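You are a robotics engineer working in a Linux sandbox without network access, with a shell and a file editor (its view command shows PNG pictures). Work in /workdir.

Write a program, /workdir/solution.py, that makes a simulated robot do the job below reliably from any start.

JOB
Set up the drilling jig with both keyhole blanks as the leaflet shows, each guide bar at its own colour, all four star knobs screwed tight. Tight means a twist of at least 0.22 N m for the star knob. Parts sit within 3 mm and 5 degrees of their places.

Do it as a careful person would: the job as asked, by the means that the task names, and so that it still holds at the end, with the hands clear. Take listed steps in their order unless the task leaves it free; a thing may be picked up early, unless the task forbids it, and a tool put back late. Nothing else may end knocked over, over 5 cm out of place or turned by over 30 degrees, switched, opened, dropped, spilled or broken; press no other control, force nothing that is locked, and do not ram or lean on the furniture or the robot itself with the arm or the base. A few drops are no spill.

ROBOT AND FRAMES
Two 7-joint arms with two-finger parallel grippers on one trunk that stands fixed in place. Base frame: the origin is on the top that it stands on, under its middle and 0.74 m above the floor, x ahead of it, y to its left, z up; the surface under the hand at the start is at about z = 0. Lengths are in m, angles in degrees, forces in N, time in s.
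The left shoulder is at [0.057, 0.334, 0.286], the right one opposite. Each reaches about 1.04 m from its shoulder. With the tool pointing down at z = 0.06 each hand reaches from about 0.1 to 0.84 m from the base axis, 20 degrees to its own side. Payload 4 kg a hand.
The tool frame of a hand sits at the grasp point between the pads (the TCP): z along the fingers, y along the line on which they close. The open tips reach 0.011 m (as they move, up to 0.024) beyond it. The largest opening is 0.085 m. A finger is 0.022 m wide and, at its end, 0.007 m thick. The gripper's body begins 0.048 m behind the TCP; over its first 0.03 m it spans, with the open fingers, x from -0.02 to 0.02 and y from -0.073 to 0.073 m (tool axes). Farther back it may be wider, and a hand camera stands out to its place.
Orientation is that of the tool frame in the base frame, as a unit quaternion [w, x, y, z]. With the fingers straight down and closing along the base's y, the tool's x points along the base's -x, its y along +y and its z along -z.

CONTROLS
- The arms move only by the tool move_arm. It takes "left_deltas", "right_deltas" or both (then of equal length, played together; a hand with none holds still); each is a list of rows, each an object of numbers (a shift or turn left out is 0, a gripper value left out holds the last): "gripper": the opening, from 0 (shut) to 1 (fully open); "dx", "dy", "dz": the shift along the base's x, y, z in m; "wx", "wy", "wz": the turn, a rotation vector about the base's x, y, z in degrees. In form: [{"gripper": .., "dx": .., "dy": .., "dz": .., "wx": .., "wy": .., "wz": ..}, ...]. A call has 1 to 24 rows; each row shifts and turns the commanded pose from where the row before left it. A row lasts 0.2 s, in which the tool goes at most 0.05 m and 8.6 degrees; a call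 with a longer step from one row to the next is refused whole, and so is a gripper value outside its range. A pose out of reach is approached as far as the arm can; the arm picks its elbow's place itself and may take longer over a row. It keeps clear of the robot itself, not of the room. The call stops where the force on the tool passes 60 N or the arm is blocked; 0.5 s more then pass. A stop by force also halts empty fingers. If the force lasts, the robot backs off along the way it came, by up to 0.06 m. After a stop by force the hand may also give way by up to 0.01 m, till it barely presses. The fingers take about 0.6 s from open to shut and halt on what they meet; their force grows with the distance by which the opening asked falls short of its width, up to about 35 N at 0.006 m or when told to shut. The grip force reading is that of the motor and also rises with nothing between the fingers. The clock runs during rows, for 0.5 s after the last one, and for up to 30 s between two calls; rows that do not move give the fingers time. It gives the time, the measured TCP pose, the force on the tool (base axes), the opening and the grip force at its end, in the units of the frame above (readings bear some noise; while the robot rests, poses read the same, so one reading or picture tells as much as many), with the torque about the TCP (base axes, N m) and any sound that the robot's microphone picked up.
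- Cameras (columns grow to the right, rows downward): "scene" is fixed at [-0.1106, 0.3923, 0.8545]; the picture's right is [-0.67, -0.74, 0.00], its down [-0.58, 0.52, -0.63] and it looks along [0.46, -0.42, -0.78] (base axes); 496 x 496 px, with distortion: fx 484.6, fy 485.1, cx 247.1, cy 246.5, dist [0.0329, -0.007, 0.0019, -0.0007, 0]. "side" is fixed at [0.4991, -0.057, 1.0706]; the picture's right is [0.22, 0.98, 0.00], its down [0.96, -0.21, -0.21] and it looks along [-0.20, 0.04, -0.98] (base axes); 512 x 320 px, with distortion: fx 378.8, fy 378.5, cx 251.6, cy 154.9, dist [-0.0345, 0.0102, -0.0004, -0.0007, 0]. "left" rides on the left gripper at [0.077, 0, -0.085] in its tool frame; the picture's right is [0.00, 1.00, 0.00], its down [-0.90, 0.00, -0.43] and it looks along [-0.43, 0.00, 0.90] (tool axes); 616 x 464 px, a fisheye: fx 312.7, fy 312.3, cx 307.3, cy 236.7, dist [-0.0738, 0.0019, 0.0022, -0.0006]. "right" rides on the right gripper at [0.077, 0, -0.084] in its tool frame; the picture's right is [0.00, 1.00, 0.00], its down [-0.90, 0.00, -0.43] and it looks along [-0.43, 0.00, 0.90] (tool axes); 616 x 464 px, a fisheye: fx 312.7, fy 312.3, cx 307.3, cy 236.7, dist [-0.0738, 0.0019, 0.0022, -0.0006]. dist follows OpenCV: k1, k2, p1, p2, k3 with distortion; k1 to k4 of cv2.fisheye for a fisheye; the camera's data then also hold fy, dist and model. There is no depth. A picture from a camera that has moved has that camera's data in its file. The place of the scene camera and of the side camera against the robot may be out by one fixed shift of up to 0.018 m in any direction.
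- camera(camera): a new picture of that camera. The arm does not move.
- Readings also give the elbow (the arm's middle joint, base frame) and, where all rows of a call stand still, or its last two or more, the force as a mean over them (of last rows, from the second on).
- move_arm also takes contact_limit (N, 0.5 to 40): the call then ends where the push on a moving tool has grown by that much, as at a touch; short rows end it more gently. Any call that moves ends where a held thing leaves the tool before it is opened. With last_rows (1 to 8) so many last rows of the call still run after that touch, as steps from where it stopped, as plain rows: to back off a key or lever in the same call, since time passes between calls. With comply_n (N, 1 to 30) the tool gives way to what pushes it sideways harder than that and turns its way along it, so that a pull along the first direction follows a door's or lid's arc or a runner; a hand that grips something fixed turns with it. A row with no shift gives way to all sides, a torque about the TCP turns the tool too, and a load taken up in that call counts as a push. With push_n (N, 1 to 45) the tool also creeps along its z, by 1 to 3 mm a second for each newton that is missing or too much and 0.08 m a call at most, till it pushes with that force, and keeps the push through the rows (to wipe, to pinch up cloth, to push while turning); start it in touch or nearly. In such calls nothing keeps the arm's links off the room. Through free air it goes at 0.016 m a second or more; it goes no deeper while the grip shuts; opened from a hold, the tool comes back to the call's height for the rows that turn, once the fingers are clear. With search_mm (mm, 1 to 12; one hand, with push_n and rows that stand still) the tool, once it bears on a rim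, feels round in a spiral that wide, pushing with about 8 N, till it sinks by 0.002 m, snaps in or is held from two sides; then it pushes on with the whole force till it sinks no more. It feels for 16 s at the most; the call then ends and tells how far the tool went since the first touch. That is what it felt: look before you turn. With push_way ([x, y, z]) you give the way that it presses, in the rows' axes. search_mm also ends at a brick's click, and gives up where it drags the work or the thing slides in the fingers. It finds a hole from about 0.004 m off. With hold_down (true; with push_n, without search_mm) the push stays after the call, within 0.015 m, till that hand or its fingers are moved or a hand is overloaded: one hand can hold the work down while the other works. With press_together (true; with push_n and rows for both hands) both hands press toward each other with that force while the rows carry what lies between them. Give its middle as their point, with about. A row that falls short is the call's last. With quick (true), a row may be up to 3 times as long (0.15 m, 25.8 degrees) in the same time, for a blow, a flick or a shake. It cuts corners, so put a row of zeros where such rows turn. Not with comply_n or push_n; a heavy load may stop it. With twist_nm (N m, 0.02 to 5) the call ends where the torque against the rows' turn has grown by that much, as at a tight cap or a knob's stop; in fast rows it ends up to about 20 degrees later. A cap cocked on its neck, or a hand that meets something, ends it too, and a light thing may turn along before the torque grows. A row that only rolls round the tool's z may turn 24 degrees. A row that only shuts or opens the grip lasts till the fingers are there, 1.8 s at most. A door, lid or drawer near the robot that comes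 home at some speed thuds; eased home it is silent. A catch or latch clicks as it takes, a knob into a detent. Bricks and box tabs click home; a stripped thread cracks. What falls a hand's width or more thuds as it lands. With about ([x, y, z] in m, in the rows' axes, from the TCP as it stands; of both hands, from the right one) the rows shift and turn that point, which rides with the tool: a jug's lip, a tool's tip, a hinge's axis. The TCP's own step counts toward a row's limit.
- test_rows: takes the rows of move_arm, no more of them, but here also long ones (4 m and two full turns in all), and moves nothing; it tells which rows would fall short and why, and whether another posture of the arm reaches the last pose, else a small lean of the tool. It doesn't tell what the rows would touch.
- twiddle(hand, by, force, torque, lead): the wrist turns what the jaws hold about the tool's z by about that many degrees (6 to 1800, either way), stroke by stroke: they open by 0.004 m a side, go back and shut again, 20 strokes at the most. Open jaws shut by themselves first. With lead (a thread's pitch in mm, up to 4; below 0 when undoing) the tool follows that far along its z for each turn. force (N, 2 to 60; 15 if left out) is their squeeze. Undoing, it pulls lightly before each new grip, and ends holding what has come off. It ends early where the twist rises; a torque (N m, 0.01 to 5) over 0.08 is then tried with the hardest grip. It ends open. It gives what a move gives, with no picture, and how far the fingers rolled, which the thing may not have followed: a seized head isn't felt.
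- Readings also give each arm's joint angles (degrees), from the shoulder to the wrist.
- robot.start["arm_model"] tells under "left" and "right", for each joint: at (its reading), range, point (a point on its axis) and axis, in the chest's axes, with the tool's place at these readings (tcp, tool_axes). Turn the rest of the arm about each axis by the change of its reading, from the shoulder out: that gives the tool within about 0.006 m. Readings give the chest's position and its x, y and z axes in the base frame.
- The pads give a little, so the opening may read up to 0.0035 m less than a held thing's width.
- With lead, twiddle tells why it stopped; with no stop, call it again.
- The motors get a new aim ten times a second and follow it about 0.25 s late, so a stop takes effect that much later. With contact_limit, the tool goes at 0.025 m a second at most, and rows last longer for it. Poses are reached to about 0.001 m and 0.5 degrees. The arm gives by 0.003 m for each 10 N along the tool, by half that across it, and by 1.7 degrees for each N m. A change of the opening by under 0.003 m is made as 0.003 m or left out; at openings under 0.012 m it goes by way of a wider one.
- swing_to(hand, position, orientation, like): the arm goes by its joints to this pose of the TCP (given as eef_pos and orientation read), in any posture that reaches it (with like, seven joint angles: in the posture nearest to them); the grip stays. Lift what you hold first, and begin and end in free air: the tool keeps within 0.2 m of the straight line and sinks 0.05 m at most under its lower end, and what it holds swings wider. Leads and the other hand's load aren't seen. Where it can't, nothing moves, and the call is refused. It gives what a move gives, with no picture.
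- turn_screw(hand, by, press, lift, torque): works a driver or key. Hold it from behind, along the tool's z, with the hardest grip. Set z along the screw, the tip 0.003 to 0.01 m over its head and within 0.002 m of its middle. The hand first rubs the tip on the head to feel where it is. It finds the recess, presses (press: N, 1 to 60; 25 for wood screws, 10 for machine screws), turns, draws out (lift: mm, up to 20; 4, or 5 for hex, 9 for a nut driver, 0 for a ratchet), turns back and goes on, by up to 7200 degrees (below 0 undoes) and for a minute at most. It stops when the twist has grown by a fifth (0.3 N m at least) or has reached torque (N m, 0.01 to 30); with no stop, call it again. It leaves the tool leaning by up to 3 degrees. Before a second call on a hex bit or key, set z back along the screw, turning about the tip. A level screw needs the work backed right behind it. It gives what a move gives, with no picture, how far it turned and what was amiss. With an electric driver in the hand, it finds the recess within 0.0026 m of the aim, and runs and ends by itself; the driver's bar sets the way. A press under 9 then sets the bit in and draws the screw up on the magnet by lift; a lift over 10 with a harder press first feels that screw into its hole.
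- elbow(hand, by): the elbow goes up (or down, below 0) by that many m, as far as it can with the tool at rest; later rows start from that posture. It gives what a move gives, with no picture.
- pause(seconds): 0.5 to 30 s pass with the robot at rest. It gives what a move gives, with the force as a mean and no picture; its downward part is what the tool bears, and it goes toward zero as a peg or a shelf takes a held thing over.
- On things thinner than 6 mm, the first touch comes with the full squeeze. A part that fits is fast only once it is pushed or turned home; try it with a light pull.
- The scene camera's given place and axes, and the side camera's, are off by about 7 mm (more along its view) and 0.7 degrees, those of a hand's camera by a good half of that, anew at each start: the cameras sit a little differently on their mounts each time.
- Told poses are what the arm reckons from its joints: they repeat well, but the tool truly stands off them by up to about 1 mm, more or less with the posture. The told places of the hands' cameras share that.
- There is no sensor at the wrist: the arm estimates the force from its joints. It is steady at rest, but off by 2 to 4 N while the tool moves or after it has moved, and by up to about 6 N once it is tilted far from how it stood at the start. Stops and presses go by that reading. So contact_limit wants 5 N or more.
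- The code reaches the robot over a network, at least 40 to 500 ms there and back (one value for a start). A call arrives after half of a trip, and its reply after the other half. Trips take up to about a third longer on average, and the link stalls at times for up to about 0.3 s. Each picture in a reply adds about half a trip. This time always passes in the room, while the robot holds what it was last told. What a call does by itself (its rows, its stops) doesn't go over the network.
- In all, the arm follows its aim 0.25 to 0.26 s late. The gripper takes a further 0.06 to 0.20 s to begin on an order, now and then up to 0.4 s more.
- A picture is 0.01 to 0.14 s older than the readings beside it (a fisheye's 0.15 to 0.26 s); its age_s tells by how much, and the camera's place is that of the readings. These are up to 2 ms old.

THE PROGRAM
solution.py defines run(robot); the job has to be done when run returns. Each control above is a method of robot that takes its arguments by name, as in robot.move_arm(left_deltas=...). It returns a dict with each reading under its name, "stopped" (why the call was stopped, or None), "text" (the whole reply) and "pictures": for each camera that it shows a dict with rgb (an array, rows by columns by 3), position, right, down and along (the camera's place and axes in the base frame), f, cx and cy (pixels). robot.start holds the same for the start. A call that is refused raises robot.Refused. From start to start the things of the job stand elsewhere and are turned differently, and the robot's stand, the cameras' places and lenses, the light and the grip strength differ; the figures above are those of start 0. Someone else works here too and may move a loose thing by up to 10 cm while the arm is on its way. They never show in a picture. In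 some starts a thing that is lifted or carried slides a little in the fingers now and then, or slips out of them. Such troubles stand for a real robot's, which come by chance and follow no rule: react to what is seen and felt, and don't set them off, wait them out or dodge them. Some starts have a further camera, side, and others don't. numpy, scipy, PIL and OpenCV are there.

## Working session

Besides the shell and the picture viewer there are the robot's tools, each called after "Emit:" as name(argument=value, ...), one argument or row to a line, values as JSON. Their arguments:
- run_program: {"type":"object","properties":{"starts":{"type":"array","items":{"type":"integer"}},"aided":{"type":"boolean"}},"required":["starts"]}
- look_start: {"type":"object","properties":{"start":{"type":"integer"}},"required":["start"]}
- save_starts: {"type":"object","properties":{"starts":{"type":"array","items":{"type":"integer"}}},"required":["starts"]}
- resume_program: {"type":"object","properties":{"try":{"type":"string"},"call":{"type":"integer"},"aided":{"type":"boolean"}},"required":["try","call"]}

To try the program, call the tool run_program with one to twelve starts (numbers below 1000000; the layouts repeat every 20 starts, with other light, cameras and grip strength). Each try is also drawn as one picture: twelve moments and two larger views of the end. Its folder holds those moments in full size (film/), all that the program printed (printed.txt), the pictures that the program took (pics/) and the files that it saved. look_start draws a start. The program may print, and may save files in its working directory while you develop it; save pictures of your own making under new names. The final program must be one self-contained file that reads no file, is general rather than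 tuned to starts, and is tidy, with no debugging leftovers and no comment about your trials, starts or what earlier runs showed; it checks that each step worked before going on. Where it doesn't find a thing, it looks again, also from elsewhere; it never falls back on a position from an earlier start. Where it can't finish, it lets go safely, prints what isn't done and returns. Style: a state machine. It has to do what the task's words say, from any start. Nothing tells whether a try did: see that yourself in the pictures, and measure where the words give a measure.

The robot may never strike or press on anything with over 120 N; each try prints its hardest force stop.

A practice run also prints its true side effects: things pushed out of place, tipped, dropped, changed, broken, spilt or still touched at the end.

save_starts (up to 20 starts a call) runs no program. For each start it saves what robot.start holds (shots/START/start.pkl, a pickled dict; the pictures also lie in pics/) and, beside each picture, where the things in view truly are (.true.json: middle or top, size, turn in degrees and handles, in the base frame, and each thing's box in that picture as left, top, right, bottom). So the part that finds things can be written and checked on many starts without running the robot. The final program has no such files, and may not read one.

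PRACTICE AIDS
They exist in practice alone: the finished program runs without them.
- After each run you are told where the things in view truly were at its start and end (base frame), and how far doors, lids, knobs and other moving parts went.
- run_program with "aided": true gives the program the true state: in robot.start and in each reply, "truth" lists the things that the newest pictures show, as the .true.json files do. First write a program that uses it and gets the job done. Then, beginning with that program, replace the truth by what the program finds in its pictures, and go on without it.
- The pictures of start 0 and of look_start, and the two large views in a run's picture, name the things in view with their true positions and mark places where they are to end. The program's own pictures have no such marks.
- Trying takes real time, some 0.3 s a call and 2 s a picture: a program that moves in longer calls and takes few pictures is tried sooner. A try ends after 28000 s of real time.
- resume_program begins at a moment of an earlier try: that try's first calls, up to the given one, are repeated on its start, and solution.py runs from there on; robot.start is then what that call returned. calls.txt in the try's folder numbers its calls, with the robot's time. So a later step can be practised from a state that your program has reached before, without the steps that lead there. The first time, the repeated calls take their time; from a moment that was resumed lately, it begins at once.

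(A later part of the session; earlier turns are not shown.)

Emit:
run_program(
  starts=[63,66,67,70,71,72,73,74,75,76,77,79],
)

```text
start 63: the program ran to its end; ended at 2804 s after 1075 calls; force stops 0; side effects: none; picture: runs/024_start63/film.png
truly, at the start (base frame, m): locating pin middle [0.462, 0.211, 0.028], turned -90.0 degrees; locating pin middle [0.462, 0.175, 0.028], turned -90.0 degrees; locating pin middle [0.462, 0.139, 0.028], turned -90.0 degrees; locating pin middle [0.498, 0.211, 0.028], turned -90.0 degrees; locating pin middle [0.498, 0.175, 0.028], turned -90.0 degrees; locating pin middle [0.498, 0.139, 0.028], turned -90.0 degrees; backing strip middle [0.149, -0.174, 0.005], turned -101.0 degrees; keyhole blank middle [0.3, 0.283, 0.023], turned -90.0 degrees; blue guide bar middle [0.337, -0.148, 0.014], turned -92.0 degrees; drill bush middle [0.439, 0.111, 0.008], turned 91.0 degrees; drill bush middle [0.504, -0.15, 0.011], turned 16.0 degrees; backing strip middle [0.23, -0.176, 0.005], turned -96.0 degrees; keyhole blank middle [0.3, 0.407, 0.023], turned 90.0 degrees; red guide bar middle [0.397, -0.163, 0.014], turned -92.0 degrees; drill bush middle [0.44, -0.055, 0.011], turned -69.0 degrees; drill bush middle [0.439, -0.134, 0.011], turned 101.0 degrees
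truly, at the end (base frame, m): locating pin middle [0.242, 0.09, 0.028], turned -119.0 degrees; locating pin middle [0.244, 0.045, 0.028], turned -119.0 degrees; locating pin middle [0.386, 0.033, 0.028], turned -105.0 degrees; locating pin middle [0.385, 0.147, 0.028], turned -30.0 degrees; locating pin middle [0.386, 0.09, 0.028], turned -105.0 degrees; locating pin middle [0.244, 0.135, 0.028], turned -105.0 degrees; backing strip middle [0.267, 0.09, 0.023], turned -90.0 degrees; keyhole blank middle [0.315, 0.09, 0.033], turned -90.0 degrees; blue guide bar middle [0.267, 0.09, 0.043], turned -89.0 degrees; drill bush middle [0.362, 0.136, 0.058], turned 73.0 degrees; drill bush middle [0.267, 0.128, 0.058], turned 67.0 degrees; backing strip middle [0.361, 0.091, 0.023], turned -90.0 degrees; keyhole blank middle [0.317, 0.09, 0.042], turned -90.0 degrees; red guide bar middle [0.361, 0.091, 0.042], turned -90.0 degrees; drill bush middle [0.268, 0.053, 0.058], turned -43.0 degrees; drill bush middle [0.361, 0.046, 0.058], turned -135.0 degrees
left 3 cpu 1555

start 66: the program ran to its end; ended at 3457 s after 1031 calls; force stops 0; side effects: none; picture: runs/024_start66/film.png
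truly, at the start (base frame, m): locating pin middle [0.405, 0.105, 0.028], turned -135.0 degrees; locating pin middle [0.38, 0.08, 0.028], turned -135.0 degrees; locating pin middle [0.354, 0.054, 0.028], turned -135.0 degrees; locating pin middle [0.431, 0.08, 0.028], turned -135.0 degrees; locating pin middle [0.405, 0.054, 0.028], turned -135.0 degrees; locating pin middle [0.38, 0.029, 0.028], turned -135.0 degrees; backing strip middle [-0.052, 0.198, 0.005], turned -164.0 degrees; keyhole blank middle [0.342, 0.271, 0.023], turned -135.0 degrees; blue guide bar middle [0.052, -0.094, 0.014], turned -137.0 degrees; drill bush middle [0.387, 0.161, 0.011], turned -12.0 degrees; drill bush middle [0.181, -0.165, 0.011], turned 158.0 degrees; backing strip middle [-0.014, 0.098, 0.005], turned -137.0 degrees; keyhole blank middle [0.429, 0.359, 0.023], turned 45.0 degrees; red guide bar middle [0.11, -0.115, 0.014], turned -142.0 degrees; drill bush middle [0.496, 0.119, 0.011], turned -71.0 degrees; drill bush middle [0.351, 0.018, 0.011], turned 153.0 degrees
truly, at the end (base frame, m): locating pin middle [0.198, 0.206, 0.028], turned -107.0 degrees; locating pin middle [0.163, 0.176, 0.028], turned -107.0 degrees; locating pin middle [0.134, 0.142, 0.028], turned -106.0 degrees; locating pin middle [0.266, 0.073, 0.028], turned -150.0 degrees; locating pin middle [0.225, 0.033, 0.028], turned -150.0 degrees; backing strip middle [0.181, 0.158, 0.023], turned 45.0 degrees; keyhole blank middle [0.216, 0.125, 0.033], turned -136.0 degrees; blue guide bar middle [0.182, 0.158, 0.042], turned -135.0 degrees; drill bush middle [0.281, 0.122, 0.058], turned -31.0 degrees; drill bush middle [0.209, 0.185, 0.058], turned -63.0 degrees; backing strip middle [0.248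, 0.092, 0.023], turned -135.0 degrees; keyhole blank middle [0.216, 0.123, 0.042], turned -136.0 degrees; red guide bar middle [0.248, 0.09, 0.042], turned -135.0 degrees; drill bush middle [0.157, 0.132, 0.058], turned -43.0 degrees; drill bush middle [0.216, 0.058, 0.058], turned 137.0 degrees; star knob middle [0.306, 0.149, 0.071], turned -4.0 degrees
left 0 cpu 568

start 67: the simulator could not run this start; take another

start 70: the program ran to its end; ended at 2046 s after 625 calls; force stops 0; side effects: none; picture: runs/024_start70/film.png
truly, at the start (base frame, m): locating pin middle [0.462, 0.211, 0.028], turned -90.0 degrees; locating pin middle [0.462, 0.175, 0.028], turned -90.0 degrees; locating pin middle [0.462, 0.139, 0.028], turned -90.0 degrees; locating pin middle [0.498, 0.211, 0.028], turned -90.0 degrees; locating pin middle [0.498, 0.175, 0.028], turned -90.0 degrees; locating pin middle [0.498, 0.139, 0.028], turned -90.0 degrees; backing strip middle [0.066, -0.147, 0.005], turned -128.0 degrees; keyhole blank middle [0.3, 0.283, 0.023], turned -90.0 degrees; blue guide bar middle [0.342, -0.15, 0.014], turned -90.0 degrees; drill bush middle [0.409, -0.321, 0.011], turned 175.0 degrees; drill bush middle [0.189, 0.16, 0.011], turned -145.0 degrees; backing strip middle [0.243, -0.173, 0.005], turned -65.0 degrees; keyhole blank middle [0.3, 0.407, 0.023], turned 90.0 degrees; red guide bar middle [0.398, -0.185, 0.014], turned -80.0 degrees; drill bush middle [0.333, -0.028, 0.011], turned -146.0 degrees; drill bush middle [0.427, 0.194, 0.011], turned 173.0 degrees
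truly, at the end (base frame, m): locating pin middle [0.244, 0.135, 0.028], turned -120.0 degrees; locating pin middle [0.386, 0.033, 0.028], turned -120.0 degrees; locating pin middle [0.386, 0.148, 0.028], turned -30.0 degrees; locating pin middle [0.386, 0.09, 0.028], turned -105.0 degrees; locating pin middle [0.242, 0.09, 0.028], turned -119.0 degrees; locating pin middle [0.244, 0.045, 0.028], turned -119.0 degrees; backing strip middle [0.267, 0.09, 0.023], turned -90.0 degrees; keyhole blank middle [0.315, 0.091, 0.033], turned -90.0 degrees; blue guide bar middle [0.267, 0.09, 0.042], turned -90.0 degrees; drill bush middle [0.267, 0.053, 0.058], turned -118.0 degrees; drill bush middle [0.362, 0.136, 0.058], turned -160.0 degrees; backing strip middle [0.361, 0.091, 0.023], turned -90.0 degrees; keyhole blank middle [0.316, 0.092, 0.042], turned -90.0 degrees; red guide bar middle [0.361, 0.091, 0.042], turned -90.0 degrees; drill bush middle [0.267, 0.127, 0.058], turned -125.0 degrees; drill bush middle [0.362, 0.046, 0.058], turned 172.0 degrees
left 0 cpu 218

start 71: the program ran to its end; ended at 2454 s after 739 calls; force stops 0; side effects: none; picture: runs/024_start71/film.png
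truly, at the start (base frame, m): locating pin middle [0.462, 0.111, 0.028], turned -90.0 degrees; locating pin middle [0.462, 0.075, 0.028], turned -90.0 degrees; locating pin middle [0.462, 0.039, 0.028], turned -90.0 degrees; locating pin middle [0.498, 0.111, 0.028], turned -90.0 degrees; locating pin middle [0.498, 0.075, 0.028], turned -90.0 degrees; locating pin middle [0.498, 0.039, 0.028], turned -90.0 degrees; backing strip middle [0.175, -0.31, 0.005], turned -86.0 degrees; keyhole blank middle [0.3, 0.183, 0.023], turned -90.0 degrees; blue guide bar middle [0.34, -0.29, 0.014], turned -82.0 degrees; drill bush middle [0.42, 0.236, 0.011], turned 105.0 degrees; drill bush middle [0.425, -0.034, 0.011], turned 14.0 degrees; backing strip middle [0.275, -0.283, 0.005], turned -86.0 degrees; keyhole blank middle [0.3, 0.307, 0.023], turned 90.0 degrees; red guide bar middle [0.407, -0.253, 0.014], turned -89.0 degrees; drill bush middle [0.167, -0.178, 0.011], turned 111.0 degrees; drill bush middle [0.558, -0.227, 0.011], turned 152.0 degrees
truly, at the end (base frame, m): locating pin middle [0.243, 0.036, 0.028], turned -81.0 degrees; locating pin middle [0.242, -0.01, 0.028], turned -75.0 degrees; locating pin middle [0.243, -0.056, 0.028], turned -81.0 degrees; locating pin middle [0.386, 0.048, 0.028], turned -117.0 degrees; locating pin middle [0.386, -0.01, 0.028], turned -94.0 degrees; locating pin middle [0.386, -0.067, 0.028], turned -77.0 degrees; backing strip middle [0.361, -0.01, 0.023], turned -90.0 degrees; keyhole blank middle [0.315, -0.01, 0.033], turned -90.0 degrees; blue guide bar middle [0.267, -0.01, 0.042], turned -90.0 degrees; drill bush middle [0.267, 0.027, 0.058], turned 70.0 degrees; drill bush middle [0.362, 0.036, 0.058],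 turned 19.0 degrees; backing strip middle [0.267, -0.009, 0.023], turned -90.0 degrees; keyhole blank middle [0.316, -0.009, 0.042], turned -90.0 degrees; red guide bar middle [0.362, -0.009, 0.042], turned -90.0 degrees; drill bush middle [0.362, -0.055, 0.058], turned 134.0 degrees; drill bush middle [0.268, -0.046, 0.058], turned -166.0 degrees
left 0 cpu 313

start 72: the program ran to its end; ended at 2477 s after 694 calls; force stops 0; side effects: none; picture: runs/024_start72/film.png
truly, at the start (base frame, m): locating pin middle [0.412, 0.061, 0.028], turned -90.0 degrees; locating pin middle [0.412, 0.025, 0.028], turned -90.0 degrees; locating pin middle [0.412, -0.011, 0.028], turned -90.0 degrees; locating pin middle [0.448, 0.061, 0.028], turned -90.0 degrees; locating pin middle [0.448, 0.025, 0.028], turned -90.0 degrees; locating pin middle [0.448, -0.011, 0.028], turned -90.0 degrees; backing strip middle [0.415, -0.331, 0.005], turned -80.0 degrees; keyhole blank middle [0.25, 0.133, 0.023], turned -90.0 degrees; blue guide bar middle [0.293, -0.3, 0.014], turned -87.0 degrees; drill bush middle [0.376, 0.023, 0.011], turned 126.0 degrees; drill bush middle [0.191, -0.268, 0.011], turned 29.0 degrees; backing strip middle [0.097, -0.096, 0.005], turned 97.0 degrees; keyhole blank middle [0.25, 0.257, 0.023], turned 90.0 degrees; red guide bar middle [0.339, -0.301, 0.014], turned -92.0 degrees; drill bush middle [0.383, -0.022, 0.011], turned 60.0 degrees; drill bush middle [0.375, 0.127, 0.011], turned -64.0 degrees
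truly, at the end (base frame, m): locating pin middle [0.194, -0.105, 0.028], turned -30.0 degrees; locating pin middle [0.194, -0.015, 0.028], turned -75.0 degrees; locating pin middle [0.336, -0.06, 0.028], turned -90.0 degrees; locating pin middle [0.336, -0.003, 0.028], turned -104.0 degrees; locating pin middle [0.336, -0.118, 0.028], turned -76.0 degrees; locating pin middle [0.192, -0.06, 0.028], turned -63.0 degrees; backing strip middle [0.217, -0.059, 0.023], turned -90.0 degrees; keyhole blank middle [0.266, -0.061, 0.033], turned -90.0 degrees; blue guide bar middle [0.218, -0.06, 0.042], turned -90.0 degrees; drill bush middle [0.311, -0.105, 0.058], turned 110.0 degrees; drill bush middle [0.217, -0.023, 0.058], turned 42.0 degrees; backing strip middle [0.312, -0.061, 0.023], turned 90.0 degrees; keyhole blank middle [0.265, -0.062, 0.042], turned -90.0 degrees; red guide bar middle [0.31, -0.06, 0.042], turned -90.0 degrees; drill bush middle [0.311, -0.015, 0.058], turned 52.0 degrees; drill bush middle [0.218, -0.098, 0.058], turned -106.0 degrees
left 0 cpu 231

start 73: the simulator could not run this start; take another

start 74: the program ran to its end; ended at 1604 s after 601 calls; force stops 0; side effects: none; picture: runs/024_start74/film.png
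truly, at the start (base frame, m): locating pin middle [0.462, 0.211, 0.028], turned -90.0 degrees; locating pin middle [0.462, 0.175, 0.028], turned -90.0 degrees; locating pin middle [0.462, 0.139, 0.028], turned -90.0 degrees; locating pin middle [0.498, 0.211, 0.028], turned -90.0 degrees; locating pin middle [0.498, 0.175, 0.028], turned -90.0 degrees; locating pin middle [0.498, 0.139, 0.028], turned -90.0 degrees; backing strip middle [0.141, -0.192, 0.005], turned 34.0 degrees; keyhole blank middle [0.3, 0.283, 0.023], turned -90.0 degrees; blue guide bar middle [0.342, -0.15, 0.014], turned -90.0 degrees; drill bush middle [0.137, 0.056, 0.011], turned -47.0 degrees; drill bush middle [0.342, -0.029, 0.011], turned -146.0 degrees; backing strip middle [0.269, -0.172, 0.005], turned -93.0 degrees; keyhole blank middle [0.3, 0.407, 0.023], turned 90.0 degrees; red guide bar middle [0.399, -0.157, 0.014], turned -83.0 degrees; drill bush middle [0.424, 0.268, 0.011], turned 17.0 degrees; drill bush middle [0.276, 0.23, 0.008], turned 3.0 degrees
truly, at the end (base frame, m): locating pin middle [0.244, 0.046, 0.028], turned -135.0 degrees; locating pin middle [0.244, 0.135, 0.028], turned -120.0 degrees; locating pin middle [0.386, 0.09, 0.028], turned -104.0 degrees; locating pin middle [0.386, 0.033, 0.028], turned -119.0 degrees; locating pin middle [0.242, 0.09, 0.028], turned -119.0 degrees; backing strip middle [0.267, 0.089, 0.023], turned 89.0 degrees; keyhole blank middle [0.315, 0.09, 0.033], turned -90.0 degrees; blue guide bar middle [0.267, 0.091, 0.043], turned -90.0 degrees; drill bush middle [0.137, 0.056, 0.011], turned -47.0 degrees; drill bush middle [0.342, -0.029, 0.011], turned -146.0 degrees; backing strip middle [0.361, 0.09, 0.023],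 turned -90.0 degrees; keyhole blank middle [0.316, 0.09, 0.042], turned -90.0 degrees; red guide bar middle [0.361, 0.09, 0.045], turned -90.0 degrees; drill bush middle [0.424, 0.268, 0.011], turned 17.0 degrees; drill bush middle [0.144, -0.026, 0.008], turned -59.0 degrees; star knob middle [0.523, 0.29, 0.015], turned -103.0 degrees
left 8 cpu 235

start 75: the program ran to its end; ended at 2368 s after 751 calls; force stops 0; side effects: none; picture: runs/024_start75/film.png
truly, at the start (base frame, m): locating pin middle [0.462, 0.111, 0.028], turned -90.0 degrees; locating pin middle [0.462, 0.075, 0.028], turned -90.0 degrees; locating pin middle [0.462, 0.039, 0.028], turned -90.0 degrees; locating pin middle [0.498, 0.111, 0.028], turned -90.0 degrees; locating pin middle [0.498, 0.075, 0.028], turned -90.0 degrees; locating pin middle [0.498, 0.039, 0.028], turned -90.0 degrees; backing strip middle [0.179, -0.268, 0.005], turned 82.0 degrees; keyhole blank middle [0.3, 0.183, 0.023], turned -90.0 degrees; blue guide bar middle [0.337, -0.268, 0.014], turned -96.0 degrees; drill bush middle [0.165, 0.086, 0.011], turned -65.0 degrees; drill bush middle [0.416, -0.176, 0.011], turned -55.0 degrees; backing strip middle [0.272, -0.239, 0.005], turned -97.0 degrees; keyhole blank middle [0.3, 0.307, 0.023], turned 90.0 degrees; red guide bar middle [0.394, -0.308, 0.014], turned 91.0 degrees; drill bush middle [0.493, -0.002, 0.011], turned 111.0 degrees; drill bush middle [0.465, -0.349, 0.011], turned 176.0 degrees
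truly, at the end (base frame, m): locating pin middle [0.243, -0.01, 0.028], turned -119.0 degrees; locating pin middle [0.386, -0.067, 0.028], turned -104.0 degrees; locating pin middle [0.386, 0.047, 0.028], turned -89.0 degrees; locating pin middle [0.386, -0.01, 0.028], turned -101.0 degrees; locating pin middle [0.244, 0.035, 0.028], turned -119.0 degrees; locating pin middle [0.244, -0.055, 0.028], turned -119.0 degrees; backing strip middle [0.267, -0.01, 0.023], turned 90.0 degrees; keyhole blank middle [0.316, -0.011, 0.033], turned -90.0 degrees; blue guide bar middle [0.268, -0.009, 0.042], turned -90.0 degrees; drill bush middle [0.361, -0.054, 0.058], turned -94.0 degrees; drill bush middle [0.268, 0.028, 0.058], turned -23.0 degrees; backing strip middle [0.362, -0.01, 0.023], turned -90.0 degrees; keyhole blank middle [0.316, -0.01, 0.042], turned -90.0 degrees; red guide bar middle [0.361, -0.009, 0.042], turned 90.0 degrees; drill bush middle [0.361, 0.036, 0.059], turned 101.0 degrees; drill bush middle [0.267, -0.047, 0.058], turned -133.0 degrees
left 0 cpu 282

start 76: the program ran to its end; ended at 2117 s after 648 calls; force stops 0; side effects: none; picture: runs/024_start76/film.png
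truly, at the start (base frame, m): locating pin middle [0.412, 0.161, 0.028], turned -90.0 degrees; locating pin middle [0.412, 0.125, 0.028], turned -90.0 degrees; locating pin middle [0.412, 0.089, 0.028], turned -90.0 degrees; locating pin middle [0.448, 0.161, 0.028], turned -90.0 degrees; locating pin middle [0.448, 0.125, 0.028], turned -90.0 degrees; locating pin middle [0.448, 0.089, 0.028], turned -90.0 degrees; backing strip middle [0.112, -0.175, 0.005], turned 140.0 degrees; keyhole blank middle [0.25, 0.233, 0.023], turned -90.0 degrees; blue guide bar middle [0.28, -0.223, 0.014], turned -86.0 degrees; drill bush middle [0.428, -0.082, 0.011], turned -9.0 degrees; drill bush middle [0.378, 0.119, 0.011], turned 126.0 degrees; backing strip middle [0.232, -0.2, 0.005], turned -90.0 degrees; keyhole blank middle [0.25, 0.357, 0.023], turned 90.0 degrees; red guide bar middle [0.343, -0.198, 0.014], turned -83.0 degrees; drill bush middle [0.368, 0.173, 0.011], turned -118.0 degrees; drill bush middle [0.441, 0.04, 0.011], turned -34.0 degrees
truly, at the end (base frame, m): locating pin middle [0.194, 0.085, 0.028], turned -106.0 degrees; locating pin middle [0.336, 0.04, 0.028], turned -104.0 degrees; locating pin middle [0.336, 0.097, 0.028], turned -105.0 degrees; locating pin middle [0.336, -0.017, 0.028], turned -120.0 degrees; locating pin middle [0.194, -0.005, 0.028], turned -165.0 degrees; locating pin middle [0.192, 0.04, 0.028], turned -120.0 degrees; backing strip middle [0.217, 0.04, 0.023], turned 90.0 degrees; keyhole blank middle [0.266, 0.04, 0.033], turned -90.0 degrees; blue guide bar middle [0.217, 0.039, 0.042], turned -90.0 degrees; drill bush middle [0.217, 0.002, 0.058], turned -32.0 degrees; drill bush middle [0.311, 0.085, 0.058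], turned 115.0 degrees; backing strip middle [0.312, 0.04, 0.023], turned -90.0 degrees; keyhole blank middle [0.266, 0.039, 0.042], turned -90.0 degrees; red guide bar middle [0.311, 0.04, 0.042], turned -90.0 degrees; drill bush middle [0.217, 0.076, 0.058], turned -145.0 degrees; drill bush middle [0.311, -0.006, 0.058], turned -56.0 degrees
left 0 cpu 231

start 77: the program ran to its end; ended at 2375 s after 851 calls; force stops 0; side effects: none; picture: runs/024_start77/film.png
truly, at the start (base frame, m): locating pin middle [0.462, 0.111, 0.028], turned -90.0 degrees; locating pin middle [0.462, 0.075, 0.028], turned -90.0 degrees; locating pin middle [0.462, 0.039, 0.028], turned -90.0 degrees; locating pin middle [0.498, 0.111, 0.028], turned -90.0 degrees; locating pin middle [0.498, 0.075, 0.028], turned -90.0 degrees; locating pin middle [0.498, 0.039, 0.028], turned -90.0 degrees; backing strip middle [0.22, -0.25, 0.005], turned -90.0 degrees; keyhole blank middle [0.3, 0.183, 0.023], turned -90.0 degrees; blue guide bar middle [0.315, -0.279, 0.014], turned -107.0 degrees; drill bush middle [0.368, 0.11, 0.011], turned -97.0 degrees; drill bush middle [0.497, -0.273, 0.011], turned -103.0 degrees; backing strip middle [0.067, -0.167, 0.005], turned 52.0 degrees; keyhole blank middle [0.3, 0.307, 0.023], turned 90.0 degrees; red guide bar middle [0.418, -0.29, 0.014], turned -68.0 degrees; drill bush middle [0.178, -0.156, 0.011], turned 169.0 degrees; drill bush middle [0.465, -0.016, 0.011], turned -28.0 degrees
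truly, at the end (base frame, m): locating pin middle [0.244, -0.055, 0.028], turned -91.0 degrees; locating pin middle [0.244, 0.035, 0.028], turned -75.0 degrees; locating pin middle [0.386, 0.047, 0.028], turned -120.0 degrees; locating pin middle [0.386, -0.01, 0.028], turned -90.0 degrees; locating pin middle [0.386, -0.067, 0.028], turned -75.0 degrees; locating pin middle [0.242, -0.01, 0.028], turned -84.0 degrees; backing strip middle [0.361, -0.011, 0.023], turned -90.0 degrees; keyhole blank middle [0.316, -0.01, 0.033], turned -90.0 degrees; blue guide bar middle [0.268, -0.01, 0.043], turned -90.0 degrees; drill bush middle [0.362, -0.057, 0.058], turned -111.0 degrees; drill bush middle [0.268, -0.047, 0.058], turned -61.0 degrees; backing strip middle [0.267, -0.01, 0.023], turned 90.0 degrees; keyhole blank middle [0.317, -0.011, 0.042], turned -90.0 degrees; red guide bar middle [0.361, -0.011, 0.042], turned -90.0 degrees; drill bush middle [0.362, 0.034, 0.059], turned -158.0 degrees; drill bush middle [0.267, 0.027, 0.058], turned -36.0 degrees
left 2 cpu 429

start 79: the simulator could not run this start; take another
```

```bash
cd /workdir; for s in 63 66 70 71 72 74 75 76 77; do echo "--- $s"; dev/nv 024_start$s 3000 | sed -E 's/   recover call ([0-9]+) at [^|]*/r\1/g; s/   studied 3/st/g' | cut -c1-1100; done
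```

```text
--- 63
10 red guide bar call 331|PICK: stopped on the way: stopped in row 5 (left hand): the held thing left the tool; the commanded pose is now the measured one|r343|
12 drill bush call 391|st [438.7 109.8 7.6] tilt 90 level 0.0 0.95|st [397.6 242.8 7.6] tilt 90 level 0.0 0.90|LINE_UP: swing_to was refused: it found no way there; nothing moved|r449|LINE_UP: swing_to was refused: it found no way there; nothing moved|r450|st [397.6 242.6 7.6] tilt 90 level 0.0 0.93|LINE_UP: swing_to was refused: it found no way there; nothing moved|r482|LINE_UP: swing_to was refused: it found no way there; nothing moved|r483|LINE_UP: swing_to was refused: it found no way there; nothing moved|r485|st [396.5 245.4 7.6] tilt 90 level 0.0 0.91|
13 drill bush call 535|st [439.2 -135.4 10.5] tilt 0 level 0.0 1.02|LINE_UP: stopped on the way: stopped in row 3 (left hand): the held thing left the tool; the commanded pose is now the measured one|r559|st [467.3 -151.2 7.9] tilt 90 level 0.3 0.94|LINE_UP: swing_to was refused: it found no way there; nothing moved|r592|LINE_UP: swing_to was refused: it found no way there; nothing moved|r593|st [466.3 -151.8 7.6] tilt 90 level 0.0 0.94|LINE_UP: swing_to was refused: it found no way there; nothing moved|r624|LINE_UP: swing_to was refused: it found no way there; nothing moved|r626|
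14 drill bush call 640|st [504.4 -150.5 10.5] tilt 0 level 0.0 1.04|
15 drill bush call 682|st [440.5 -54.8 10.5] tilt 0 level 0.0 1.02|
16 star knob call 722|st [511.9 -96.4 14.0] tilt 0 level 0.0 0.93|LINE_UP: stopped on the way: stopped (right hand): the held thing left the tool; the commanded pose is now the measured one|r747|st [522.7 -56.9 14.0] tilt 180 level 0.0 0.90|MAKE_ROOM: no hand can take the star knob from where it is|r788|st [419.6 322.6 14.0] tilt 0 level 0.0 0.90|
17 star knob call 837|st [482.5 395.6 14.0] tilt 0 level 0.0 0.93|SEAT: the star knob doesn't go home|r871|st [596.7 -237.9 14.0] tilt 0 level 0.0 0.90|LINE_UP: the hand fell short|r910|LINE_UP: the hand fell short|r912|st [597.7 -236.4 14.3] tilt 0 level 0.3 0.93|LINE_UP: the hand fell short|r946|LINE_UP: the hand fell short|r948|LINE_UP: the hand fell short|r950|st [598.1 -236.4 14.3] tilt 0 level 0.3 0.90|LINE_UP: the hand fell short|r984|LINE_UP: the hand fell short|r986|LINE_UP: the hand fell short|r988|st [598.1 -236.1 14.0] tilt 0 level 0.0 0.93|LINE_UP: the hand fell short|r1022|LINE_UP: the hand fell short|r1024|LINE_UP: the hand fell short|r1026|st [597.8 -235.9 14.0] tilt 0 level 0.0 0.93|LINE_UP: the hand fell short|r1060|LINE_UP: the hand fell short|r1062|LINE_UP: the hand fell short|r1064|Not done: star knob, star knob, star knob
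--- 66
0 locating pin call 78|PICK: stopped on the way: stopped in row 4 (left hand): the held thing left the tool; the commanded pose is now the measured one|r90|
12 drill bush call 407|st [387.9 159.9 10.5] tilt 0 level 0.0 1.03|
13 drill bush call 448|st [352.1 15.9 10.5] tilt 0 level 0.0 0.98|
14 drill bush call 488|st [180.1 -167.1 10.5] tilt 0 level 0.0 1.00|
15 drill bush call 531|st [495.5 118.7 10.5] tilt 0 level 0.0 1.05|
16 star knob call 569|st [448.9 186.9 14.0] tilt 0 level 0.0 0.98|
17 star knob call 608|st [562.1 201.9 14.0] tilt 0 level 0.0 0.96|
18 star knob call 651|looking from elsewhere: no clear path|st [134.4 -279.3 15.0] tilt 0 level 1.0 0.88|MAKE_ROOM: no hand can take the star knob from where it is|r668|st [214.3 -122.9 14.6] tilt 0 level 0.6 0.83|
19 star knob call 718|looking from elsewhere: swing_to was refused: it found no way there; nothing moved|st [134.4 -279.3 14.8] tilt 0 level 0.8 0.86|MAKE_ROOM: no hand can take the star knob from where it is|r752|looking from elsewhere: swing_to was refused: it found no way there; nothing moved|st [134.4 -279.2 15.1] tilt 0 level 1.1 0.87|MAKE_ROOM: no hand can take the star knob from where it is|r771|looking from elsewhere: swing_to was refused: it found no way there; nothing moved|st [134.4 -279.3 14.7] tilt 0 level 0.7 0.87|MAKE_ROOM: no hand can take the star knob from where it is|r795|looking from elsewhere: swing_to was refused: it found no way there; nothing moved|st [134.4 -279.1 15.0] tilt 0 level 1.0 0.88|MAKE_ROOM: no hand can take the star knob from where it is|r818|looking from elsewhere: swing_to was refused: it found no way there; nothing moved|st [134.5 -279.1 15.0] tilt 0 level 1.0 0.89|MAKE_ROOM: no hand can take the star knob from where it is|r841|st [134.7 -279.4 14.8] tilt 0 level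 0.8 0.85|MAKE_ROOM: no hand can take the star knob from where it is|r859|looking f
--- 70
--- 71
8 keyhole blank call 273|CHECK: the keyhole blank isn't in its place|r306|
12 drill bush call 413|st [424.1 -33.9 10.5] tilt 0 level 0.0 0.95|
13 drill bush call 451|st [166.8 -178.3 10.5] tilt 0 level 0.0 1.01|
14 drill bush call 493|st [420.8 237.8 10.5] tilt 0 level 0.0 0.98|
15 drill bush call 530|st [560.1 -225.9 10.5] tilt 0 level 0.0 0.98|
16 star knob call 572|st [478.3 227.8 14.0] tilt 0 level 0.0 0.97|
17 star knob call 611|st [465.1 -178.7 14.0] tilt 0 level 0.0 0.94|
18 star knob call 650|st [503.6 -287.0 14.0] tilt 0 level 0.0 0.95|
--- 72
6 backing strip call 221|LINE_UP: the backing strip isn't held as it should be|r246|
--- 74
12 drill bush call 380|st [275.3 230.9 7.6] tilt 90 level 0.0 0.92|st [146.4 -24.1 7.6] tilt 90 level 0.0 0.84|LINE_UP: swing_to was refused: it found no way there; nothing moved|r444|LINE_UP: swing_to was refused: it found no way there; nothing moved|r446|st [146.1 -24.6 7.6] tilt 90 level 0.0 0.85|LINE_UP: swing_to was refused: it found no way there; nothing moved|r478|LINE_UP: swing_to was refused: it found no way there; nothing moved|r480|LINE_UP: swing_to was refused: it found no way there; nothing moved|r482|st [145.8 -25.1 7.6] tilt 90 level 0.0 0.84|LINE_UP: swing_to was refused: it found no way there; nothing moved|r514|LINE_UP: swing_to was refused: it found no way there; nothing moved|r516|LINE_UP: swing_to was refused: it found no way there; nothing moved|r518|st [145.5 -26.3 7.6] tilt 90 level 0.0 0.83|LINE_UP: swing_to was refused: it found no way there; nothing moved|r550|LINE_UP: swing_to was refused: it found no way there; nothing moved|r552|LINE_UP: swing_to was refused: it found no way there; nothing moved|r554|st [145.2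 -26.8 7.6] tilt 90 level 0.0 0.85|LINE_UP: s
--- 75
19 star knob call 592|no star knob is known of; looking over the table again|no star knob is known of; looking over the table again|st [427.2 97.1 14.7] tilt 0 level 0.7 0.55
--- 76
19 star knob call 580|PICK: the fingers didn't close on the star knob|r597|st [467.5 -258.4 14.0] tilt 0 level 0.0 0.95
--- 77
3 locating pin call 140|PICK: stopped on the way: stopped in row 3 (right hand): the held thing left the tool; the commanded pose is now the measured one|r153|
12 drill bush call 389|st [177.6 -155.2 10.5] tilt 0 level 0.0 1.03|
13 drill bush call 426|st [368.1 110.7 10.5] tilt 0 level 0.0 0.98|
14 drill bush call 463|st [464.7 -15.4 10.5] tilt 0 level 0.0 1.00|
15 drill bush call 498|st [496.9 -272.4 10.5] tilt 0 level 0.0 1.03|
16 star knob call 538|st [447.1 169.4 14.0] tilt 0 level 0.0 0.94|
17 star knob call 577|st [458.3 -156.8 14.3] tilt 0 level 0.3 0.92|
18 star knob call 616|st [594.8 -283.1 14.0] tilt 0 level 0.0 0.97|SEAT: the star knob doesn't go home|r653|st [474.5 304.1 14.0] tilt 0 level 0.0 0.94|LINE_UP: the hand fell short|r692|LINE_UP: the hand fell short|r694|st [474.2 305.1 14.0] tilt 0 level 0.0 0.93|LINE_UP: the hand fell short|r728|LINE_UP: the hand fell short|r730|LINE_UP: the hand fell short|r732|st [473.6 306.1 14.0] tilt 0 level 0.0 0.92|LINE_UP: the hand fell short|r766|LINE_UP: the hand fell short|r768|LINE_UP: the hand fell short|r770|st [475.2 306.4 14.3] tilt 0 level 0.3 0.92|LINE_UP: the hand fell short|r804|LINE_UP: the hand fell short|r806|LINE_UP: the hand fell short|r808|SET_DOWN: stopped on the way: stopped (left hand): the held thing left the tool; the commanded pose is now the measured one|r811|st [421.5 192.0 14.0] tilt 0 level 0.0 0.89|LINE_UP: the hand fell short|r838|LINE_UP: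 the hand fell short|r840|Not done: star knob, star knob
```

```bash
cd /workdir && awk '/== 17 /,0' runs/024_start63/notes.txt | head -34 | cut -c1-130; dev/lg 024_start63 858 873 200; dev/lg 024_start63 903 912 230;  awk '/== 18 /,0' runs/024_start77/notes.txt | head -22 | cut -c1-130; dev/lg 024_start77 642 655 200
```

```text
== 17 star knob call 837
   star knob [482.8 395.6 0.0][0.0 0.0 41.5] 1.00 1
   studied 3 [482.5 395.6 14.0] tilt 0 level 0.0 0.93
   plan left cost 0.5 grip [-0.0 0.0 41.8][0.0 -0.0 0.0]
   again [-0.5 0.4 0.0][0.0 0.0 0.0] 0.98 1
   gripped 30.0 off [-0.8 0.1 0.7][-0.0 0.0 -0.3]
   at seat [-0.5 -0.5 -0.1] 0.97 75 open 30.0 call 863
   down [-0.0 0.1 0.1] [1.0 1.6 11.3] F [0.8 0.5 2.5]
   searched [-0.4 -0.6 -0.7] [0.8 1.7 11.0] F [0.4 1.1 2.8]
   down [-0.4 -0.6 -0.7] [0.8 1.7 11.0] F [0.5 0.8 2.5]
   searched [-0.8 -1.2 -1.0] [0.6 1.8 10.8] F [1.1 0.6 1.7]
   down [-0.8 -1.2 -1.0] [0.6 1.8 10.8] F [1.  0.7 1.6]
   searched [-1.1 -1.0 -1.8] [0.6 1.8 9.8] F [-0.6 -1.7  7.7]
   down [-1.0 -1.0 -1.8] [0.6 1.7 9.8] F [0.9 1.3 1.7]
SEAT: the star knob doesn't go home
   recover call 871 at [360.6 7.9 107.9][0.9 -1.7 -151.3] open 30.4
   star knob [355.2 -3.6 18.0][0.0 0.0 52.1] 0.29 1
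   star knob [376.2 30.6 32.7][24.4 87.4 22.6] 0.36 1
   star knob [329.3 11.3 26.5][-40.8 71.8 101.7] 0.36 1
   star knob [326.9 -10.6 32.7][110.4 -29.5 -110.4] 0.37 1
   star knob [372.0 43.8 55.9][18.5 68.3 25.9] 0.34 1
   star knob [299.0 12.4 27.5][-28.0 73.7 87.3] 0.37 1
   star knob [387.0 100.3 75.4][49.7 173.0 0.0] 0.31 1
   star knob [596.7 -238.2 0.0][0.0 0.0 65.6] 0.97 1
   studied 3 [596.7 -237.9 14.0] tilt 0 level 0.0 0.90
   plan right cost 1.7 grip [-0.0 0.0 41.8][0.0 -0.0 0.0]
   again [-1.1 0.2 0.0][0.0 0.0 -1.2] 0.93 1
   gripped 30.0 off [-0.3 -0.5 0.5][0.1 -0.1 -0.1]
LINE_UP: the hand fell short
   recover call 910 at [362.0 7.8 133.5][-0.2 -0.1 -60.4] open 30.0
LINE_UP: the hand fell short
   recover call 912 at [362.2 9.0 133.2][0.6 -0.0 -60.0] open 30.0
   set down [0.1 0.7 -1.3]
   star knob [597.7 -236.4 0.0][0.0 0.0 64.0] 0.92 1
858 t=2288.3 left: 3rows dz=30.0 -> [481.2 394.7 71.1] F [1.3 0.9 -0.5] open 0.03 
859 t=2289.9 left: 4rows dz=76.6 -> [481.3 394.9 148.6] F [0.9 0.1 -0.5] open 0.03 
860 t=2299.4 swing_to hand: left position: [0.36 0.007 0.148]  -> [360.3 6.6 147.7] F [0.9 -0.2 -0.4] open 0.03 
861 t=2300.5 left: 1rows dz=-23.6 -> [360.4 6.3 124.5] F [-1.6 1.2 0.0] open 0.03 
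863 camera left
864 t=2303.5 left: 1rows dz=-8.4 -> [360.1 6.8 115.7] F [0.2 1.7 2.1] open 0.03 
865 t=2305.0 left: 6rows dz=-20.8 contact_limit: 8 -> [361.0 7.8 109.4] F [0.8 0.5 2.5] open 0.03 
866 t=2312.8 left: 2rows push_n: 12 push_way: [0 0 -1] search_mm: 4 -> [360.8 7.9 109.1] F [0.4 1.1 2.8] open 0.03 
867 t=2314.2 left: 4rows dz=-14.0 contact_limit: 8 -> [360.8 7.9 109.1] F [0.5 0.8 2.5] open 0.03 
868 t=2321.8 left: 2rows push_n: 12 push_way: [0 0 -1] search_mm: 4 -> [360.6 8.0 108.9] F [1.1 0.6 1.7] open 0.0304 
869 t=2323.2 left: 4rows dz=-13.8 contact_limit: 8 -> [360.6 8.0 108.9] F [1.0 0.7 1.6] open 0.0304 
870 t=2340.6 left: 2rows push_n: 12 push_way: [0 0 -1] search_mm: 4 -> [360.6 8.0 107.9] F [-0.6 -1.7 7.7] open 0.0304 
871 t=2342.0 left: 4rows dz=-12.8 contact_limit: 8 -> [360.6 7.9 107.9] F [0.9 1.3 1.7] open 0.0304 
872 t=2343.7 left: 5rows dz=50.0 contact_limit: 30 -> [360.7 7.8 108.1] F [0.8 1.0 1.3] open 0.03 
873 t=2345.0 left: 1rows g=0.41176470588235287 -> [360.6 8.0 108.0] F [0.6 0.8 0.8] open 0.0352 
903 camera right
904 t=2420.1 right: 1rows dx=1.2 dy=1.2 dz=-15.2 wz=-1.1 -> [598.0 -236.7 77.0] F [0.9 0.1 -2.7] open 0.0368 
905 t=2422.6 right: 8rows dz=-35.1 contact_limit: 7 -> [596.7 -237.0 41.3] F [1.1 0.1 -2.0] open 0.0368 
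906 t=2423.8 right: 1rows g=0.0 -> [596.9 -237.1 41.8] F [1.5 0.1 -1.7] open 0.03 
907 t=2425.4 right: 4rows dz=30.0 -> [597.1 -236.7 72.0] F [1.9 -1.0 -3.7] open 0.03 
908 t=2427.1 right: 4rows dz=76.6 -> [596.9 -236.7 148.8] F [1.7 0.2 -3.4] open 0.03 
909 t=2430.0 swing_to hand: right position: [0.361 0.008 0.148]  -> [360.7 8.3 148.5] F [1.9 -0.9 -3.5] open 0.03 
910 t=2431.1 right: 1rows dy=-0.5 dz=-24.2 -> [362.0 7.8 133.5] F [-0.7 -4.4 17.5] open 0.03 
911 t=2433.9 right: 5rows dz=50.0 contact_limit: 30 -> [361.2 7.0 173.8] F [1.9 0.2 -3.6] open 0.03 
912 t=2435.4 right: 3rows dy=0.7 dz=-50.4 -> [362.2 9.0 133.2] F [-0.2 -2.2 17.8] open 0.03 
== 18 star knob call 616
   star knob [594.8 -283.1 0.0][0.0 0.0 47.6] 0.99 1
   studied 3 [594.8 -283.1 14.0] tilt 0 level 0.0 0.97
   plan right cost 0.7 grip [-0.0 0.0 41.8][0.0 -0.0 0.0]
   again [0.3 0.9 0.0][0.0 0.0 0.0] 0.95 1
   gripped 30.0 off [0.2 0.0 -0.8][0.1 0.2 -0.4]
   at seat [0.1 0.5 0.3] 1.00 71 open 30.0 call 645
   down [-0.1 -0.0 0.2] [-0.4 -0.6 11.4] F [-0.4 -0.7  1.5]
   searched [0.0 0.3 -0.6] [-0.2 -0.4 10.5] F [ 1.9  1.6 10.3]
   down [0.2 0.1 -0.5] [-0.2 -0.4 10.4] F [1.9 1.5 1.9]
   searched [-0.6 0.0 -0.2] [-0.3 -0.1 10.3] F [ 1.3 -1.1  1.9]
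   down [-0.6 0.0 -0.2] [-0.2 -0.1 10.3] F [ 1.1 -0.9  2. ]
   searched [-0.6 -0.3 -2.1] [-0.5 -0.1 9.7] F [ 0.5 -1.5  1.6]
   down [-0.6 -0.3 -2.1] [-0.5 -0.1 9.7] F [ 0.7 -1.1  1.5]
SEAT: the star knob doesn't go home
   recover call 653 at [266.9 72.3 109.3][-0.4 -0.4 -47.2] open 30.0
   star knob [274.3 62.2 65.5][-49.7 69.6 111.2] 0.30 1
   star knob [296.5 66.2 27.5][60.6 39.5 -46.7] 0.37 1
   star knob [306.5 81.8 26.5][18.7 68.2 25.6] 0.37 1
   star knob [324.7 69.7 32.7][81.5 46.0 -47.6] 0.44 1
   star knob [257.2 23.1 55.9][88.3 -24.6 -126.8] 0.33 1
   star knob [474.5 304.4 0.0][0.0 0.0 65.2] 0.99 1
642 t=1830.3 swing_to hand: right position: [0.267 0.072 0.15]  -> [267.4 72.1 149.6] F [1.5 -0.8 1.1] open 0.03 
643 t=1831.3 right: 1rows dz=-24.0 -> [267.4 71.9 125.8] F [0.8 -0.7 1.6] open 0.03 
645 camera right
646 t=1834.3 right: 1rows dy=0.5 dz=-8.2 -> [267.3 71.9 117.0] F [0.5 0.5 2.1] open 0.03 
647 t=1836.1 right: 6rows dz=-20.7 contact_limit: 8 -> [267.0 71.8 111.0] F [-0.4 -0.7 1.5] open 0.03 
648 t=1853.7 right: 2rows push_n: 12 push_way: [0 0 -1] search_mm: 4 -> [267.2 72.0 110.1] F [1.9 1.6 10.3] open 0.03 
649 t=1855.1 right: 4rows dz=-13.5 contact_limit: 8 -> [267.2 72.0 110.0] F [1.9 1.5 1.9] open 0.03 
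650 t=1862.4 right: 2rows push_n: 12 push_way: [0 0 -1] search_mm: 4 -> [267.1 72.3 109.9] F [1.3 -1.1 1.9] open 0.03 
651 t=1863.8 right: 4rows dz=-13.3 contact_limit: 8 -> [267.2 72.3 109.9] F [1.1 -0.9 2.0] open 0.03 
652 t=1873.6 right: 2rows push_n: 12 push_way: [0 0 -1] search_mm: 4 -> [266.9 72.3 109.3] F [0.5 -1.5 1.6] open 0.03 
653 t=1875.0 right: 4rows dz=-12.7 contact_limit: 8 -> [266.9 72.3 109.3] F [0.7 -1.1 1.5] open 0.03 
654 t=1876.7 right: 5rows dz=50.0 contact_limit: 30 -> [266.9 72.3 109.4] F [0.6 -0.4 0.5] open 0.03 
655 t=1877.9 right: 1rows g=0.41176470588235287 -> [266.9 72.3 109.4] F [0.6 -0.7 1.0] open 0.0348 
```

```bash
cd /workdir && grep -E "^(44[0-6]) " runs/024_start74/log.txt | cut -c1-330; grep -E "^(44[6-9]|450|51[0-9]|52[0-2]) " runs/024_start63/log.txt | grep -E "swing|REF" | cut -c1-330; awk '/== 12 /,/== 14/' runs/024_start63/notes.txt | grep -E "plan|at seat|down|felt|high|search" | cut -c1-170;  awk '/== 12 /,/== 14/' runs/024_start74/notes.txt | grep -E "plan" | head -4; grep -h REFUSED runs/02[14]*/log.txt | sed -E "s/.*hand': '(.).*like': (\[[^]]*\]).*/\1 \2/" | sed -E 's/\.[0-9]+//g' | sort | uniq -c
```

```text
440 t=1216.6 move_arm {'right_deltas': '8rows dx=0.2 dy=-0.1 dz=-35.1 wx=-0.0 wy=-0.1 wz=-0.0 g=None', 'contact_limit': 7} -> [159.1 -16.3 27.5] F [0.0, 0.3, 0.4] M [-0.37, -0.17, 0.08] open 0.0237 q [62.6, 39.4, -1.5, 116.3, -13.3, 38.4, -22.9] 
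441 t=1218.4 move_arm {'right_deltas': '1rows dx=0.0 dy=0.0 dz=0.0 wx=0.0 wy=0.0 wz=0.0 g=0.0'} -> [159.1 -16.4 27.5] F [0.0, 0.4, 0.4] M [-0.36, -0.15, 0.08] open 0.0156 q [62.6, 39.3, -1.5, 116.4, -13.3, 38.3, -22.9] 
442 t=1220.2 move_arm {'right_deltas': '3rows dx=0.0 dy=0.0 dz=30.0 wx=0.0 wy=0.0 wz=0.0 g=None'} -> [159.0 -15.7 57.5] F [2.0, 0.4, -2.1] M [-0.45, 0.4, -0.33] open 0.0156 q [63.0, 35.3, -1.0, 115.6, -12.6, 43.0, -24.2] 
443 t=1222.0 move_arm {'right_deltas': '3rows dx=0.0 dy=0.0 dz=64.2 wx=0.0 wy=0.0 wz=0.0 g=None'} -> [159.1 -16.4 121.6] F [1.3, 0.1, -1.4] M [-0.09, 0.16, -0.22] open 0.0156 q [63.3, 27.3, -0.5, 112.6, -11.0, 53.9, -26.7] 
444 swing_to {'hand': 'right', 'position': [0.372, 0.118, 0.122], 'orientation': [-0.52, 0.4, 0.692, 0.301], 'like': [22.46, 60.449, 0.0, 94.744, -76.388, 78.469, 154.878]} REFUSED it found no way there; nothing moved
445 t=1225.8 move_arm {'right_deltas': '5rows dx=0.0 dy=0.0 dz=50.0 wx=0.0 wy=0.0 wz=0.0 g=None', 'contact_limit': 30} -> [159.3 -16.5 171.3] F [1.7, 0.0, -0.4] M [-0.27, 0.28, -0.42] open 0.0156 q [63.3, 22.1, -0.5, 109.0, -10.0, 62.5, -28.6] 
446 swing_to {'hand': 'right', 'position': [0.372, 0.118, 0.152], 'orientation': [-0.52, 0.4, 0.692, 0.301], 'like': [22.46, 56.769, 0.0, 95.564, -75.839, 79.155, 152.049]} REFUSED it found no way there; nothing moved
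449 swing_to {'hand': 'left', 'position': [0.37, 0.152, 0.122], 'orientation': [-0.521, -0.401, 0.689, -0.303], 'like': [-9.978, 58.884, 0.0, 101.764, -47.951, 86.892, 165.181]} REFUSED it found no way there; nothing moved
450 swing_to {'hand': 'left', 'position': [0.37, 0.152, 0.152], 'orientation': [-0.521, -0.401, 0.689, -0.303], 'like': [-9.978, 54.979, 0.0, 102.617, -47.869, 88.938, 162.915]} REFUSED it found no way there; nothing moved
517 t=1216.4 swing_to {'hand': 'left', 'position': [0.34, 0.218, 0.113], 'orientation': [-0.343, 0.853, 0.389, -0.063], 'like': [34.87, 43.147, -0.1, 98.204, 13.308, 78.019, -91.425]} -> [339.8 217.8 113.1] F [0.2, 3.3, 0.0] M [-0.5, -0.11, 0.02] open 0.0156 q [36.1, 43.0, 1.9, 98.5, 12.4, 77.6, -90.2] 
518 t=1220.8 swing_to {'hand': 'left', 'position': [0.35, 0.117, 0.118], 'orientation': [-0.252, 0.748, 0.435, 0.434], 'like': [70.54, 51.127, 0.0, 101.158, 41.754, 79.899, -159.092]} -> [350.9 116.6 117.5] F [-1.5, 4.2, -0.1] M [-0.56, -0.12, -0.81] open 0.0156 q [71.8, 51.2, 2.2, 101.1, 40.9, 79.0, -158.0] 
   plan left cost 5.3 grip [-17.9 0.0 5.5][-0.0 -90.0 -0.0] relay to [388.6 238.1 7.6][-23.5 87.8 23.5]
   set down [-0.3 -0.1 -0.6]
   plan left cost 7.6 grip [-20.0 -0.0 28.7][-108.3 -0.0 143.8]
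   set down [-0.3 0.9 0.0]
   plan left cost 8.9 grip [-20.3 -0.0 28.2][-99.3 -0.0 150.1]
   set down [-0.4 0.6 -0.1]
   plan left cost 8.8 grip [-20.2 -0.0 27.7][-90.0 -0.0 155.9]
   at seat [0.8 -0.4 -0.2] 1.00 55 open 15.6 call 521
   down [-0.4 0.2 0.1] [0.5 -0.3 7.6] F [-1.6  2.6  1.5]
   searched [0.2 0.0 -0.4] [0.2 3.6 2.9] F [-3.4  1.4  1.2]
   down [0.2 -0.1 -0.6] [0.1 3.4 2.9] F [-3.3  1.5  1.5]
   high 5.8
   high 2.0
   felt -0.1 True
   plan left cost 2.3 grip [-0.0 0.0 35.1][0.0 -0.0 0.0]
   plan right cost 6.4 grip [-20.0 -0.0 24.7][-108.3 -0.0 143.8]
   set down [0.1 -0.2 -1.2]
   plan right cost 7.2 grip [-20.3 -0.0 26.2][-99.3 -0.0 150.1]
   at seat [0.2 0.9 0.4] 0.94 98 open 15.6 call 631
   down [0.2 -0.1 0.2] [0.1 0.9 2.4] F [0.8 1.4 1.3]
   felt 0.2 True
   plan right cost 2.5 grip [-17.9 0.0 13.5][-127.3 -0.0 127.3] relay to [135.4 -29.4 7.6][-23.5 87.8 23.5]
   plan right cost 4.7 grip [-20.0 -0.0 26.7][-108.3 -0.0 143.8]
   plan right cost 7.6 grip [-20.3 -0.0 28.2][-99.3 -0.0 150.1]
   plan right cost 8.6 grip [-20.0 -0.0 26.7][-108.3 -0.0 143.8]
      1 l [-8, 46, 0, 104, -46, 86, 157]
      1 l [-8, 50, 0, 104, -46, 83, 160]
      1 l [-8, 54, 0, 104, -47, 81, 163]
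      1 l [-9, 54, 0, 102, -47, 88, 162]
      1 l [-9, 58, 0, 101, -47, 86, 165]
      1 l [71, 46, 0, 71, -13, 60, 87]
      1 l [71, 46, 0, 72, -13, 59, 87]
      2 l [71, 48, 0, 67, -13, 63, 94]
      1 l [71, 48, 0, 68, -13, 62, 92]
      1 l [71, 49, 0, 66, -13, 64, 96]
      1 l [71, 49, 0, 67, -13, 64, 95]
      1 r [10, 25, 0, 131, 86, -70, -24]
      1 r [10, 50, 0, 132, 77, -74, 3]
      1 r [101, 33, 0, 58, 11, 83, -70]
      1 r [13, 16, 0, 126, -85, 64, 139]
      1 r [13, 20, 0, 128, -88, 63, 146]
      1 r [22, 53, 0, 95, -75, 80, 149]
      1 r [22, 53, 0, 96, -75, 80, 149]
      3 r [22, 56, 0, 95, -75, 79, 152]
      3 r [22, 60, 0, 94, -76, 78, 154]
      2 r [23, 49, 0, 96, -71, 74, 144]
      1 r [23, 52, 0, 96, -72, 73, 147]
      1 r [23, 52, 0, 96, -72, 73, 148]
      2 r [23, 56, 0, 95, -73, 72, 151]
      1 r [99, 37, 0, 51, 9, 83, -53]
```

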